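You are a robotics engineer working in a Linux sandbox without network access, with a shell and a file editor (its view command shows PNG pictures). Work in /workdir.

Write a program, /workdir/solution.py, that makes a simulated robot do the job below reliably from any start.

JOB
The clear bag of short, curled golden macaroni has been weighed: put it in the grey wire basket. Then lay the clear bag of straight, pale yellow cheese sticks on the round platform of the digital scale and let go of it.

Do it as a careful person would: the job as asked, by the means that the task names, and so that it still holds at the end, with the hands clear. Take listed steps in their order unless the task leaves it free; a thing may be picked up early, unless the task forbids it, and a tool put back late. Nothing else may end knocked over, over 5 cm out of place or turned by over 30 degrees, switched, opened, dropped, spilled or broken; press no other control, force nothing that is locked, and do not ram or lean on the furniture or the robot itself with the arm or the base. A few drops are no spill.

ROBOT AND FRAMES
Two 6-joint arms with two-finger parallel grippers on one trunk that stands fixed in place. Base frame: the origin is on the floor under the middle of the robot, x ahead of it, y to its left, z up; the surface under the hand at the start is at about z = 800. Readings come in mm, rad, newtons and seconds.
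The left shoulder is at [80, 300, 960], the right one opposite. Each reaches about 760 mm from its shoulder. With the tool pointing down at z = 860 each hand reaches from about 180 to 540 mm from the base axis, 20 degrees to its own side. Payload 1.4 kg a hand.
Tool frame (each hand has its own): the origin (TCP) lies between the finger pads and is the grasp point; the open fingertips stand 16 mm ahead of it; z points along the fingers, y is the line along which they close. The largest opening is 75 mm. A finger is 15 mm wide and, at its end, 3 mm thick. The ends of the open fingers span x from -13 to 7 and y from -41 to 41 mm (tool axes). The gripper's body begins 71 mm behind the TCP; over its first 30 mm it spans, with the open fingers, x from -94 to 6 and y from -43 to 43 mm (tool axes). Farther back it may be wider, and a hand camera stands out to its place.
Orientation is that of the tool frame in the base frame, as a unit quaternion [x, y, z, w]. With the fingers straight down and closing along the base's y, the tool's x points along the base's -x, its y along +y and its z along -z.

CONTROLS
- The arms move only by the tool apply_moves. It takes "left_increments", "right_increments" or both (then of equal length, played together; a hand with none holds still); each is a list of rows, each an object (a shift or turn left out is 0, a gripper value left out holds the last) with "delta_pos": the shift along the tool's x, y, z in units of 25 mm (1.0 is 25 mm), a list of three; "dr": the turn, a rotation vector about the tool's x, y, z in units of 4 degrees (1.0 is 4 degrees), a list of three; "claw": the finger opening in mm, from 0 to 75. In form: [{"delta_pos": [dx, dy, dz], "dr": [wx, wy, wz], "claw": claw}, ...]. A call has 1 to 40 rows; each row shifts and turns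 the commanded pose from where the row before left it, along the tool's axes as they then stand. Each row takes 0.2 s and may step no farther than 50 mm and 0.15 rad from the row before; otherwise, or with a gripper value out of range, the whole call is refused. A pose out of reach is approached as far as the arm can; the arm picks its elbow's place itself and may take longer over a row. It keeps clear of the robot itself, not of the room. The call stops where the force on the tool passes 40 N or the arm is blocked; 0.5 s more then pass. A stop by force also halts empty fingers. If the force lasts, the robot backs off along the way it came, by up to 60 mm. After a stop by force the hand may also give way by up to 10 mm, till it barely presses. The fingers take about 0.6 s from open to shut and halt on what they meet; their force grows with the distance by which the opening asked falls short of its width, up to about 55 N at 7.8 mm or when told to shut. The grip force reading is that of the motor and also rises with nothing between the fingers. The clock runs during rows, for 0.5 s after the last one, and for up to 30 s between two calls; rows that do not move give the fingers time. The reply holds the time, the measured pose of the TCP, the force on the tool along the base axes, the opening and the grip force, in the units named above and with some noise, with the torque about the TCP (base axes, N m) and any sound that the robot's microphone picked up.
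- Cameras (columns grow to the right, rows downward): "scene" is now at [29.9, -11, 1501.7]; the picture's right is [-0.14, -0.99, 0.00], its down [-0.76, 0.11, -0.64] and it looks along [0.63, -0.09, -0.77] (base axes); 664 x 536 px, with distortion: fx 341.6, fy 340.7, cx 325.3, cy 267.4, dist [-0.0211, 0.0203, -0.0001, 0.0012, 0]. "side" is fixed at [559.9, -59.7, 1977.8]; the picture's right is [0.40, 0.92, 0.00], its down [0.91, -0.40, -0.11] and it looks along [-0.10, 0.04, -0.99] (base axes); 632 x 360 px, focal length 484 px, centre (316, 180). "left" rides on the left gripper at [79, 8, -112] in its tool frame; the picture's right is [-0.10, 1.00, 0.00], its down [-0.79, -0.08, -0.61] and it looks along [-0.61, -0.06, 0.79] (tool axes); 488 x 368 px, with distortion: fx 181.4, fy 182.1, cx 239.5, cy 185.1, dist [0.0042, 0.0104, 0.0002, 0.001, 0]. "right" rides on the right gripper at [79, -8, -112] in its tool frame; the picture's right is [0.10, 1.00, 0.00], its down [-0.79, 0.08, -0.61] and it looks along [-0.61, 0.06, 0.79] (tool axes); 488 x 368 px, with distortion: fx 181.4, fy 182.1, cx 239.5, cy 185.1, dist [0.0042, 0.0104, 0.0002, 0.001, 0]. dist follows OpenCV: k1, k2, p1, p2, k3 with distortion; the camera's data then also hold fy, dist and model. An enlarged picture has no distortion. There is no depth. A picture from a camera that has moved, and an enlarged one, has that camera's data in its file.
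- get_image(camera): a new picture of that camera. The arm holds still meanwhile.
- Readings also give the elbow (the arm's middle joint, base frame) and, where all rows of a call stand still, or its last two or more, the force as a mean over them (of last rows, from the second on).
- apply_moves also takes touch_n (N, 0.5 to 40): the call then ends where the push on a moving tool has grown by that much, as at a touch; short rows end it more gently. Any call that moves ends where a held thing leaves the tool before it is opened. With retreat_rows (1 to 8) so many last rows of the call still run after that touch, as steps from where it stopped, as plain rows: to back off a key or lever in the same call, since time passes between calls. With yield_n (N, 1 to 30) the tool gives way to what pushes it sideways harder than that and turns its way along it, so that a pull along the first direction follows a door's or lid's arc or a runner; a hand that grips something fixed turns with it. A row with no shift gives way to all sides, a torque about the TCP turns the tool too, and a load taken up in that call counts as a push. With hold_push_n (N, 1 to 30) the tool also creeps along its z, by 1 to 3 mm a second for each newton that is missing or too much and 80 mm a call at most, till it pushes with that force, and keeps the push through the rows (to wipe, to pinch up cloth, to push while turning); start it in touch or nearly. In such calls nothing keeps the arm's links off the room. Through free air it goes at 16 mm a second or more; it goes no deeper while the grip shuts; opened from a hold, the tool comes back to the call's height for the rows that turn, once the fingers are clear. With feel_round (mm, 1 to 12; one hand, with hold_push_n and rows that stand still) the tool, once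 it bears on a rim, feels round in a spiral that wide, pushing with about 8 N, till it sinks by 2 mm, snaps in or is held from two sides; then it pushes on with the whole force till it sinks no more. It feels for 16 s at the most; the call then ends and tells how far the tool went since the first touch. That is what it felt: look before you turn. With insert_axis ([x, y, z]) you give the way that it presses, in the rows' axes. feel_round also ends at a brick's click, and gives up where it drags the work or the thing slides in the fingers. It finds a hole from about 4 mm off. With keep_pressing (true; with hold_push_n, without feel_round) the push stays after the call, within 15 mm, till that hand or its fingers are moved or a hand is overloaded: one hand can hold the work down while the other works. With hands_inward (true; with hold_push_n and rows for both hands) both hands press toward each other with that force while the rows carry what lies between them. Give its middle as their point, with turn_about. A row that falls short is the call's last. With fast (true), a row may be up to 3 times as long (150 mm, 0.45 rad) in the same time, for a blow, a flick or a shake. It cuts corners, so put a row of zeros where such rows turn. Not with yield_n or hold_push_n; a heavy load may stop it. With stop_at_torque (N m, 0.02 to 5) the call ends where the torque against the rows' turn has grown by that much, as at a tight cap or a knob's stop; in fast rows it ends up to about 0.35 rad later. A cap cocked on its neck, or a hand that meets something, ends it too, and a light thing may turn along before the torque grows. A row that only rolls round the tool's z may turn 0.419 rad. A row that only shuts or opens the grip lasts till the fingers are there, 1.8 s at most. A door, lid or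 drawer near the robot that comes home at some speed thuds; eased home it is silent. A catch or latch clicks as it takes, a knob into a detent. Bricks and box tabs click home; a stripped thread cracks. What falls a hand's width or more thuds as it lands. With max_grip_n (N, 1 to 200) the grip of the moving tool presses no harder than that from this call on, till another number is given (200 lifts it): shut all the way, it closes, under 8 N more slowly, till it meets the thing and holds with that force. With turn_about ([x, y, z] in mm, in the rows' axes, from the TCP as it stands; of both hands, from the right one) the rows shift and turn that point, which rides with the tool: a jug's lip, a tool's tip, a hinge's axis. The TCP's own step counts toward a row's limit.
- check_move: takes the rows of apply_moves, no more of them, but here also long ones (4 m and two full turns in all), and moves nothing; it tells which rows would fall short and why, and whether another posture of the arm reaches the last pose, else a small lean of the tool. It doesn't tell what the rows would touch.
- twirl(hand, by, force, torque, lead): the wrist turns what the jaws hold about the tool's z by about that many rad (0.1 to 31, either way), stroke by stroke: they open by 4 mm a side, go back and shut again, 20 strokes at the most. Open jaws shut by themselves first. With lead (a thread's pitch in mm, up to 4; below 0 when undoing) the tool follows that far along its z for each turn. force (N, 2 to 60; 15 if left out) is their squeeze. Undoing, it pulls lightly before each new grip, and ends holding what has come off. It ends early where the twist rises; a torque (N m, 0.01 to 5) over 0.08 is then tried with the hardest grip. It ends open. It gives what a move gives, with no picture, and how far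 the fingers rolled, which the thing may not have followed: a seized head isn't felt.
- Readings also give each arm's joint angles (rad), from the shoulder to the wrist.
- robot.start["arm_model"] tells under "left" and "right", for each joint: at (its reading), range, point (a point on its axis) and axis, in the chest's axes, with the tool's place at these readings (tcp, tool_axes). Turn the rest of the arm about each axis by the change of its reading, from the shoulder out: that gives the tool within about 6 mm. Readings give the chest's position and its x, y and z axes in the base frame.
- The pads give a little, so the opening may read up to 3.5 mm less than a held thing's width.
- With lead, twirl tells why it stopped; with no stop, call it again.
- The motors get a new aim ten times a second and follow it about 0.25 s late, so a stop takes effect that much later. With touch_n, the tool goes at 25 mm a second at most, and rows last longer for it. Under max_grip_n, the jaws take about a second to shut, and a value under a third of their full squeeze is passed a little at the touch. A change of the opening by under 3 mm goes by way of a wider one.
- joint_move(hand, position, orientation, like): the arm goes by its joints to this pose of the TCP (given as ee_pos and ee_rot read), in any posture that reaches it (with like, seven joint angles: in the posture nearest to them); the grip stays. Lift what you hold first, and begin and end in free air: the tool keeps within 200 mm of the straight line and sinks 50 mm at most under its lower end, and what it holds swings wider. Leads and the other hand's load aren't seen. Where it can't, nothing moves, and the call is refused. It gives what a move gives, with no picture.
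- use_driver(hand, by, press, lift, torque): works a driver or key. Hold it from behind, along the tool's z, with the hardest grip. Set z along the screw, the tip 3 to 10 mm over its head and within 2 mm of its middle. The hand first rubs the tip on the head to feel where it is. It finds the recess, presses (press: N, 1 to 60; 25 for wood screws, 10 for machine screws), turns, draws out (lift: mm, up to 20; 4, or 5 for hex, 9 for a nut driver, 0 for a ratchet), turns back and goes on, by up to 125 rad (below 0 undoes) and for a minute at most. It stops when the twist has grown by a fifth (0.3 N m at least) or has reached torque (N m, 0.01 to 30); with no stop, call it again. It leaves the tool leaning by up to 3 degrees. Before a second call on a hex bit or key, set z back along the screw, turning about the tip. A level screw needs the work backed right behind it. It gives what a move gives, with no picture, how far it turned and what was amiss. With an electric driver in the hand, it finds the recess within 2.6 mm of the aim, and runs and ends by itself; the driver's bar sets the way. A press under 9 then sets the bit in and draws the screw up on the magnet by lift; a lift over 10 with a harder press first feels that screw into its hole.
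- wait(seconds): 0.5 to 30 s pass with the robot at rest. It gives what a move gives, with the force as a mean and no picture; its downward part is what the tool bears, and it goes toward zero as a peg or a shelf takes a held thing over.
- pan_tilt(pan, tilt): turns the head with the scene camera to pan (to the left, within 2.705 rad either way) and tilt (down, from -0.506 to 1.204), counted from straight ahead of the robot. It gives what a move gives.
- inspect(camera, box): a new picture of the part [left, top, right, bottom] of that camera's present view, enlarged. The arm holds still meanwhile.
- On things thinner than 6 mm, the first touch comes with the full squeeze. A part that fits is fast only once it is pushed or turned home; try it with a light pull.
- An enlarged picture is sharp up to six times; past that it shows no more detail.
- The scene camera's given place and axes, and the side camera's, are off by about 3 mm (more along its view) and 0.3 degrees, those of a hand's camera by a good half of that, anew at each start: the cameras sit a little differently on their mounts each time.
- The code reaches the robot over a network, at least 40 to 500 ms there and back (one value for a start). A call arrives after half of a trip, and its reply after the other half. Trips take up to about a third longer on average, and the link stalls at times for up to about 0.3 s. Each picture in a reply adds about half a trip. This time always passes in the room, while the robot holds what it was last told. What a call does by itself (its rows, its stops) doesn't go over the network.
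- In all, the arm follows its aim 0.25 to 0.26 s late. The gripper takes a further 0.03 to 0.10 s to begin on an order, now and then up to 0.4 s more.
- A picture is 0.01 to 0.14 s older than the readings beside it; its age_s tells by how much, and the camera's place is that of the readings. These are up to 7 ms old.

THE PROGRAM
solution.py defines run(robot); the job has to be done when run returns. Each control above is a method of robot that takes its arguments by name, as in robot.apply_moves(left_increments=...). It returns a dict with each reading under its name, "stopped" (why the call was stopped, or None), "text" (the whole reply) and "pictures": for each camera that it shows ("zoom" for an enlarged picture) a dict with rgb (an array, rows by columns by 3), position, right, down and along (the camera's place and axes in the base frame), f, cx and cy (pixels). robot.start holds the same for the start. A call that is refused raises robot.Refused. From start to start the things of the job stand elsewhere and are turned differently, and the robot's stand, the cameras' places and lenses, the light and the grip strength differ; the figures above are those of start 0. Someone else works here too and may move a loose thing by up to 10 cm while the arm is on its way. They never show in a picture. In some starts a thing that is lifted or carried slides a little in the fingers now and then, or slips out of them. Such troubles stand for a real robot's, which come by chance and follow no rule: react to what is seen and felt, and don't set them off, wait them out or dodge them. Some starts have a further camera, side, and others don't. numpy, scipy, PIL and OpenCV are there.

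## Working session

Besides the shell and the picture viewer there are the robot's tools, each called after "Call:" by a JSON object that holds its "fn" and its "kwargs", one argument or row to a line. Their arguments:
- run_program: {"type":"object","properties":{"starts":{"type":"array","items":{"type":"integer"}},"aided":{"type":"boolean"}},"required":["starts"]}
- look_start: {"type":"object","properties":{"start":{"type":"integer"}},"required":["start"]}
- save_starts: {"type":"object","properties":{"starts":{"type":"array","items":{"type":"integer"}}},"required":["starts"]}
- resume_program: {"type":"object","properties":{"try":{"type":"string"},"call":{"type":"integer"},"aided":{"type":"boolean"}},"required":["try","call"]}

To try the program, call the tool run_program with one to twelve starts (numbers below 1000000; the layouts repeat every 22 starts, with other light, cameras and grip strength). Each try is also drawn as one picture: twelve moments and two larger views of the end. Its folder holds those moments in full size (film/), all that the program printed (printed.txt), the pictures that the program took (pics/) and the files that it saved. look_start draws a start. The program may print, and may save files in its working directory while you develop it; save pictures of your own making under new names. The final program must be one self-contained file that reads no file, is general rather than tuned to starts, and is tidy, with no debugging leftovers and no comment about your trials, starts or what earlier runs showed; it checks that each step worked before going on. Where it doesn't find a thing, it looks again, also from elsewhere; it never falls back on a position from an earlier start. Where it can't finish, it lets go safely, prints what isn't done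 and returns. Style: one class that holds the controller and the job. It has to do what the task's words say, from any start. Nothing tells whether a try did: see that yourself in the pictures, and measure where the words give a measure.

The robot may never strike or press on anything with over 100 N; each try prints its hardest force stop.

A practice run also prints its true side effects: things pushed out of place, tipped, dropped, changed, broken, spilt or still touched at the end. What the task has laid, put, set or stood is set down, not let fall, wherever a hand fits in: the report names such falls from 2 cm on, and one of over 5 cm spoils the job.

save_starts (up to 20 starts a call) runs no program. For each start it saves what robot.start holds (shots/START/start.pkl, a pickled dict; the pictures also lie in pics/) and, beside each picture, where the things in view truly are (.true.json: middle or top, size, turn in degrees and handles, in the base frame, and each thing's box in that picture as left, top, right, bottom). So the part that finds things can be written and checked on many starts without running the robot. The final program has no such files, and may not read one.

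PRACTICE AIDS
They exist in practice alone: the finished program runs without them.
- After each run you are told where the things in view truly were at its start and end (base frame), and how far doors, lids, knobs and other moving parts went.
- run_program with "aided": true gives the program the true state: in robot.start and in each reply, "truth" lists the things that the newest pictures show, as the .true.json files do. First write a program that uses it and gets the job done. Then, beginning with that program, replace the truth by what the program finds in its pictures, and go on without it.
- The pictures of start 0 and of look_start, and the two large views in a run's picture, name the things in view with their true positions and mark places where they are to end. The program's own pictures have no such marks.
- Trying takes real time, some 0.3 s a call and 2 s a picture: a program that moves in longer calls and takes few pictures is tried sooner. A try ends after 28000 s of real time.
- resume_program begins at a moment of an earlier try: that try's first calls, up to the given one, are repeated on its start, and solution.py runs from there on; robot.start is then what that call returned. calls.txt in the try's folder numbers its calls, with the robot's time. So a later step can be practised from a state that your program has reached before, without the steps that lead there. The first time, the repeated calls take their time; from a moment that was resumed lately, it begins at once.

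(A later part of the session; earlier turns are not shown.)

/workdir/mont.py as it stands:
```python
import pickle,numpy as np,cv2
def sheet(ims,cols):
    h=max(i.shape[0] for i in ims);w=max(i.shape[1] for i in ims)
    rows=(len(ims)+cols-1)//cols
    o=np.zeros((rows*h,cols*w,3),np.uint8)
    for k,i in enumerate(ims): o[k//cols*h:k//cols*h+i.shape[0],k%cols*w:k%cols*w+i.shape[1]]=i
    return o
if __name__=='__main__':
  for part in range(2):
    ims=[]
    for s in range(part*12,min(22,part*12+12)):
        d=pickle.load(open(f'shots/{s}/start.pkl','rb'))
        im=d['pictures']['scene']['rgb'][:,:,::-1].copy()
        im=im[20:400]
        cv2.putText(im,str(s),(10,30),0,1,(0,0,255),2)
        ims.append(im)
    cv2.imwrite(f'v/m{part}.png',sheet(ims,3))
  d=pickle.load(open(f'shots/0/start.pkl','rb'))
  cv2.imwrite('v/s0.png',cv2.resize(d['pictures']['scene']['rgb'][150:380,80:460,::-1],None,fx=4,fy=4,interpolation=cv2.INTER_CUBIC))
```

```bash
cd /workdir; cat > pv.py <<'E'
import pickle,numpy as np,cv2,glob
from mont import sheet
def project(p,c):
    d=p-c['position']; z=d@c['along']; x,y=d@c['right']/z,d@c['down']/z
    if 'dist' in c:
        k1,k2,p1,p2,k3=c['dist']; r=x*x+y*y; g=1+r*(k1+r*(k2+r*k3))
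        x,y=x*g+2*p1*x*y+p2*(r+2*x*x),y*g+p1*(r+2*y*y)+2*p2*x*y
    return np.stack([c['cx']+c['f']*x,c['cy']+c.get('fy',c['f'])*y],-1)
def rect(c,mid,half,z,mm):
    a=np.arange(half[0],-half[0],-mm)+mid[0]; b=np.arange(half[1],-half[1],-mm)+mid[1]
    P=np.stack(np.broadcast_arrays(a[:,None],b[None,:],z),-1)
    uv=project(P,c).astype(np.float32)
    return cv2.remap(c['rgb'],uv[...,0],uv[...,1],cv2.INTER_LINEAR)
def tr(e,n):
    for t in e['truth'] or []:
        if t['name']==n: return t
if __name__=='__main__':
    L=pickle.load(open('runs/006_start10/log.pkl','rb'))
    print([(i,e['cam'],e['tag']) for i,e in enumerate(L)])
    e=[e for e in L if e['tag']=='survey2'][1]
    a=rect(e['pic'],(570,50),(110,80),828,.25)
    for x in range(460,681,20): cv2.putText(a,str(x-600),(0,int((680-x)*4)+4),0,.4,(255,0,0)); cv2.line(a,(35,int((680-x)*4)),(50,int((680-x)*4)),(255,0,0))
    for y in range(-20,121,20): cv2.putText(a,str(y-50),(int((130-y)*4)-8,870),0,.4,(255,0,0)); cv2.line(a,(int((130-y)*4),845),(int((130-y)*4),858),(255,0,0))
    e=[e for e in L if e['tag']=='released'][0]
    b=rect(e['pic'],(560,-180),(220,140),948,.5)
    cv2.rectangle(b,(60,140),(500,740),(255,0,0),1)
    c=rect(e['pic'],(560,-180),(220,140),803,.5)
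    cv2.rectangle(c,(60,140),(500,740),(255,0,0),1)
    cv2.imwrite('v/z.png',np.hstack([a,b,c])[:,:,::-1])
E
python3 pv.py
```

```text
[(0, 'scene', 'start'), (1, 'right', 'start'), (2, 'left', 'start'), (3, 'side', 'start'), (4, 'scene', 'start'), (5, 'zoom', 'start'), (6, 'zoom', 'survey'), (7, 'zoom', 'hover maca'), (8, 'right', 'hover maca'), (9, 'zoom', 'pinched'), (10, 'zoom', 'lift'), (11, 'right', 'lift'), (12, 'zoom', 'over basket'), (13, 'zoom', 'into'), (14, 'zoom', 'released'), (15, 'right', 'released'), (16, 'zoom', 'survey2'), (17, 'zoom', 'survey2'), (18, 'zoom', 'hover chee'), (19, 'left', 'hover chee'), (20, 'zoom', 'pinched'), (21, 'zoom', 'lift'), (22, 'left', 'lift'), (23, 'zoom', 'over scale'), (24, 'left', 'over scale'), (25, 'zoom', 'onto'), (26, 'left', 'released'), (27, 'zoom', 'end'), (28, 'zoom', 'end')]
```

View /workdir/v/z.png

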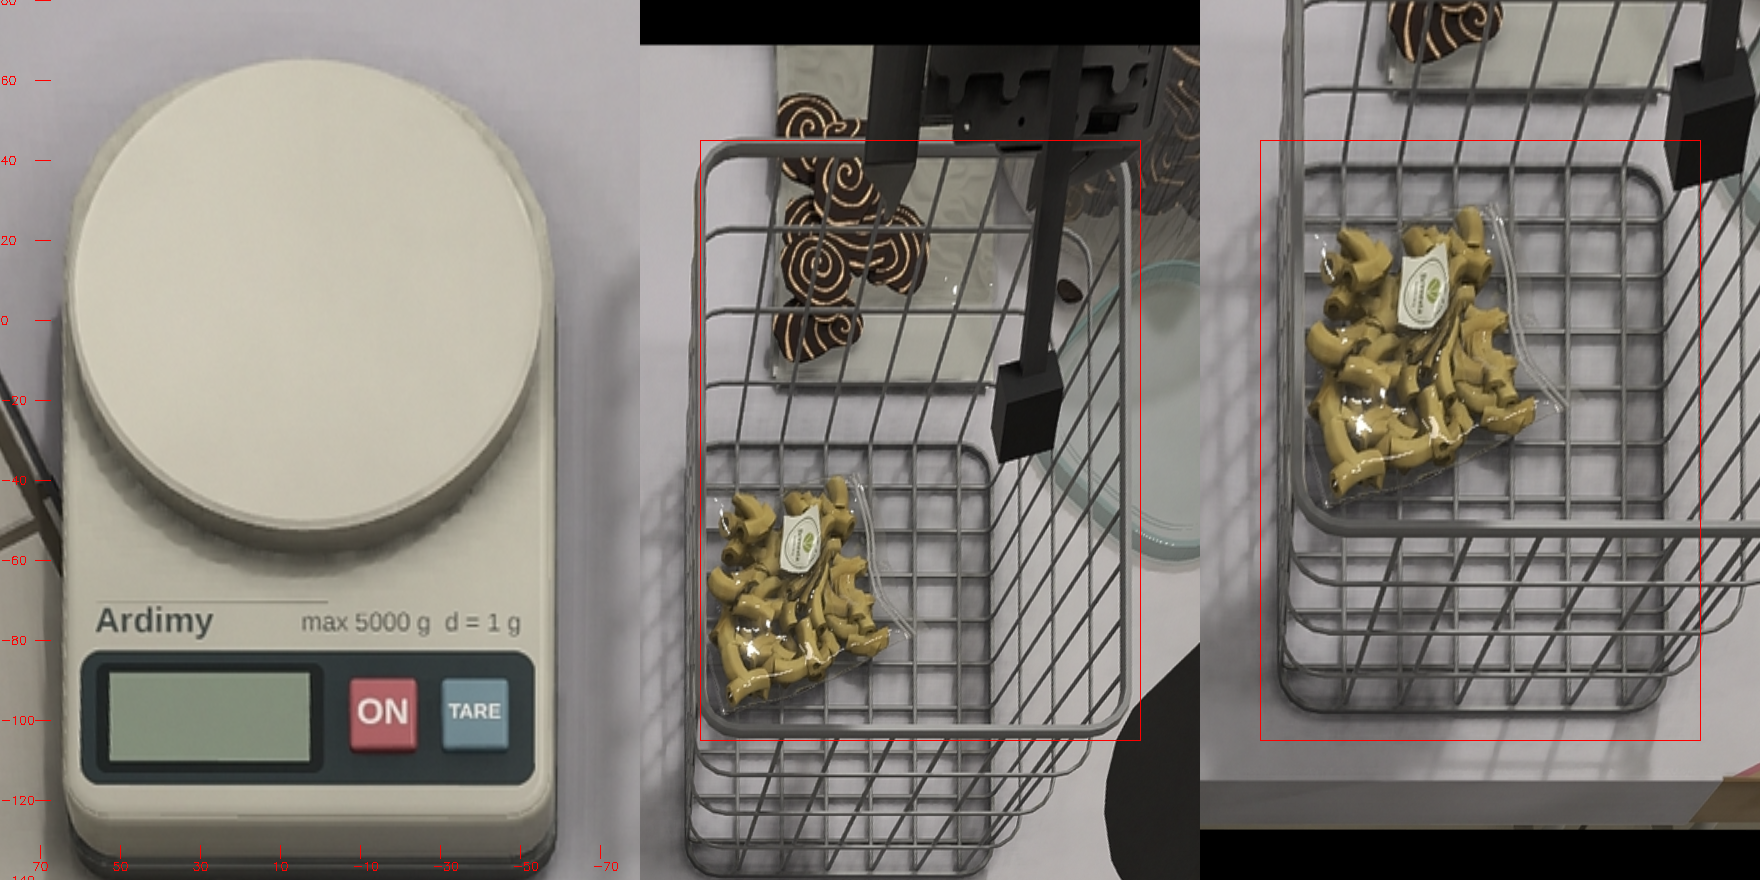

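```bash
cd /workdir; cat > col.py <<'E'
from pv import *
import json
np.set_printoptions(precision=2,suppress=True,linewidth=170)
ims=[]
for s in range(22):
    d=pickle.load(open(f'shots/{s}/start.pkl','rb')); T={}
    for f in glob.glob(f'shots/{s}/pics/*.true.json'):
        for t in json.load(open(f))['things']: T[t['name']]=t
    c=d['pictures']['scene']
    a=rect(c,(600,0),(170,400),815,2).astype(np.float32)
    px=a.reshape(-1,3); v=px.mean(1); sat=1-px.min(1)/(px.max(1)+1)
    sel=(v>np.percentile(v,55))&(sat<.3)&(px.max(1)<250)
    w=np.median(px[sel],0)
    o=f'{s:2d} w{w.astype(int)}'
    P=np.array(T['round scale platform']['centre'])
    for n,p,h in (('mac',T['macaroni snack bag']['centre'],(45,45)),('che',T['cheese stick bag']['centre'],(45,45)),('tape',[P[0]+195,P[1]+12,835],(25,20)),('edge',[P[0]-175,P[1]+150,800],(25,60))):
        b=rect(c,p[:2],h,p[2]+5,2).astype(np.float32)/w
        hsv=cv2.cvtColor(b.astype(np.float32),cv2.COLOR_RGB2HSV).reshape(-1,3)
        m=(hsv[:,1]>.25)&(hsv[:,2]>.3)&(hsv[:,0]<80)
        if m.sum()>20: o+=f' |{n} h{np.percentile(hsv[m,0],[10,50,90]).round().astype(int)} s{np.percentile(hsv[m,1],[10,50,90])} v{np.median(hsv[m,2]):.2f}'
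    if s%2==0 or s==9: print(o)
for s in (20,21):
    T={}
    for f in glob.glob(f'shots/{s}/pics/*.true.json'):
        for t in json.load(open(f))['things']: T[t['name']]=t
    print([(T[n]['centre'],T[n]['yaw']) for n in ['macaroni snack bag','cheese stick bag','round scale platform','delivery basket']])
E
python3 col.py
```

```text
 0 w[160 163 163] |mac h[44 45 47] s[0.37 0.45 0.57] v0.76 |che h[49 50 51] s[0.33 0.41 0.47] v0.91 |tape h[50 52 53] s[0.42 0.73 0.79] v0.70 |edge h[34 35 36] s[0.27 0.31 0.32] v0.84
 2 w[186 187 192] |mac h[44 46 47] s[0.34 0.41 0.52] v0.71 |che h[48 50 51] s[0.31 0.41 0.48] v0.79 |tape h[49 52 53] s[0.37 0.66 0.73] v0.59 |edge h[34 35 36] s[0.26 0.28 0.3 ] v0.83
 4 w[230 222 207] |mac h[44 46 47] s[0.33 0.42 0.55] v0.75 |che h[49 50 51] s[0.32 0.4  0.48] v0.81 |tape h[49 52 53] s[0.37 0.65 0.74] v0.65 |edge h[35 36 37] s[0.26 0.29 0.3 ] v0.86
 6 w[193 193 184] |mac h[44 45 46] s[0.33 0.43 0.56] v0.76 |che h[48 49 51] s[0.33 0.42 0.51] v0.82 |tape h[50 52 54] s[0.4  0.69 0.77] v0.66 |edge h[33 34 35] s[0.25 0.27 0.28] v0.81
 8 w[189 183 174] |mac h[43 44 46] s[0.33 0.42 0.56] v0.77 |che h[48 49 50] s[0.32 0.42 0.49] v0.79 |tape h[49 51 53] s[0.4  0.67 0.76] v0.68 |edge h[32 33 34] s[0.25 0.27 0.29] v0.79
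 9 w[203 184 170] |mac h[43 46 48] s[0.34 0.43 0.63] v0.77 |che h[48 51 52] s[0.31 0.41 0.52] v0.85 |tape h[47 52 53] s[0.35 0.67 0.75] v0.58 |edge h[36 37 38] s[0.26 0.28 0.3 ] v0.82
10 w[175 170 162] |mac h[44 45 47] s[0.36 0.45 0.57] v0.76 |che h[48 50 51] s[0.35 0.43 0.5 ] v0.84 |tape h[49 51 52] s[0.39 0.7  0.77] v0.67 |edge h[33 34 36] s[0.26 0.3  0.32] v0.83
12 w[200 190 181] |mac h[43 45 47] s[0.36 0.44 0.58] v0.74 |che h[48 50 51] s[0.31 0.41 0.49] v0.85 |tape h[49 52 52] s[0.4  0.71 0.77] v0.64 |edge h[34 36 37] s[0.26 0.3  0.31] v0.84
14 w[201 187 176] |mac h[42 44 46] s[0.33 0.43 0.58] v0.72 |che h[46 49 51] s[0.32 0.4  0.49] v0.82 |tape h[48 51 52] s[0.37 0.68 0.76] v0.70 |edge h[33 34 35] s[0.25 0.28 0.3 ] v0.81
16 w[227 215 197] |mac h[43 44 46] s[0.32 0.42 0.57] v0.78 |che h[47 49 50] s[0.32 0.39 0.49] v0.79 |tape h[47 51 55] s[0.4  0.61 0.73] v0.66 |edge h[33 35 36] s[0.25 0.26 0.27] v0.79
18 w[223 225 230] |mac h[44 45 46] s[0.33 0.41 0.51] v0.76 |che h[49 50 51] s[0.32 0.39 0.47] v0.88 |tape h[51 53 55] s[0.38 0.66 0.72] v0.74 |edge h[34 34 35] s[0.25 0.27 0.27] v0.87
20 w[185 179 177] |mac h[44 45 47] s[0.33 0.44 0.53] v0.78 |che h[48 50 51] s[0.31 0.41 0.47] v0.79 |tape h[50 52 53] s[0.37 0.64 0.75] v0.67 |edge h[35 36 38] s[0.25 0.28 0.3 ] v0.82
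[([515.0, 59.0, 851.0], -90.0), ([499.0, 268.0, 813.0], 103.0), ([500.0, 50.0, 831.0], -90.0), ([460.0, -180.0, 875.0], 0.0)]
[([515.0, -41.0, 851.0], -90.0), ([499.0, 179.0, 813.0], 118.0), ([500.0, -50.0, 831.0], -90.0), ([460.0, -280.0, 875.0], 0.0)]
```

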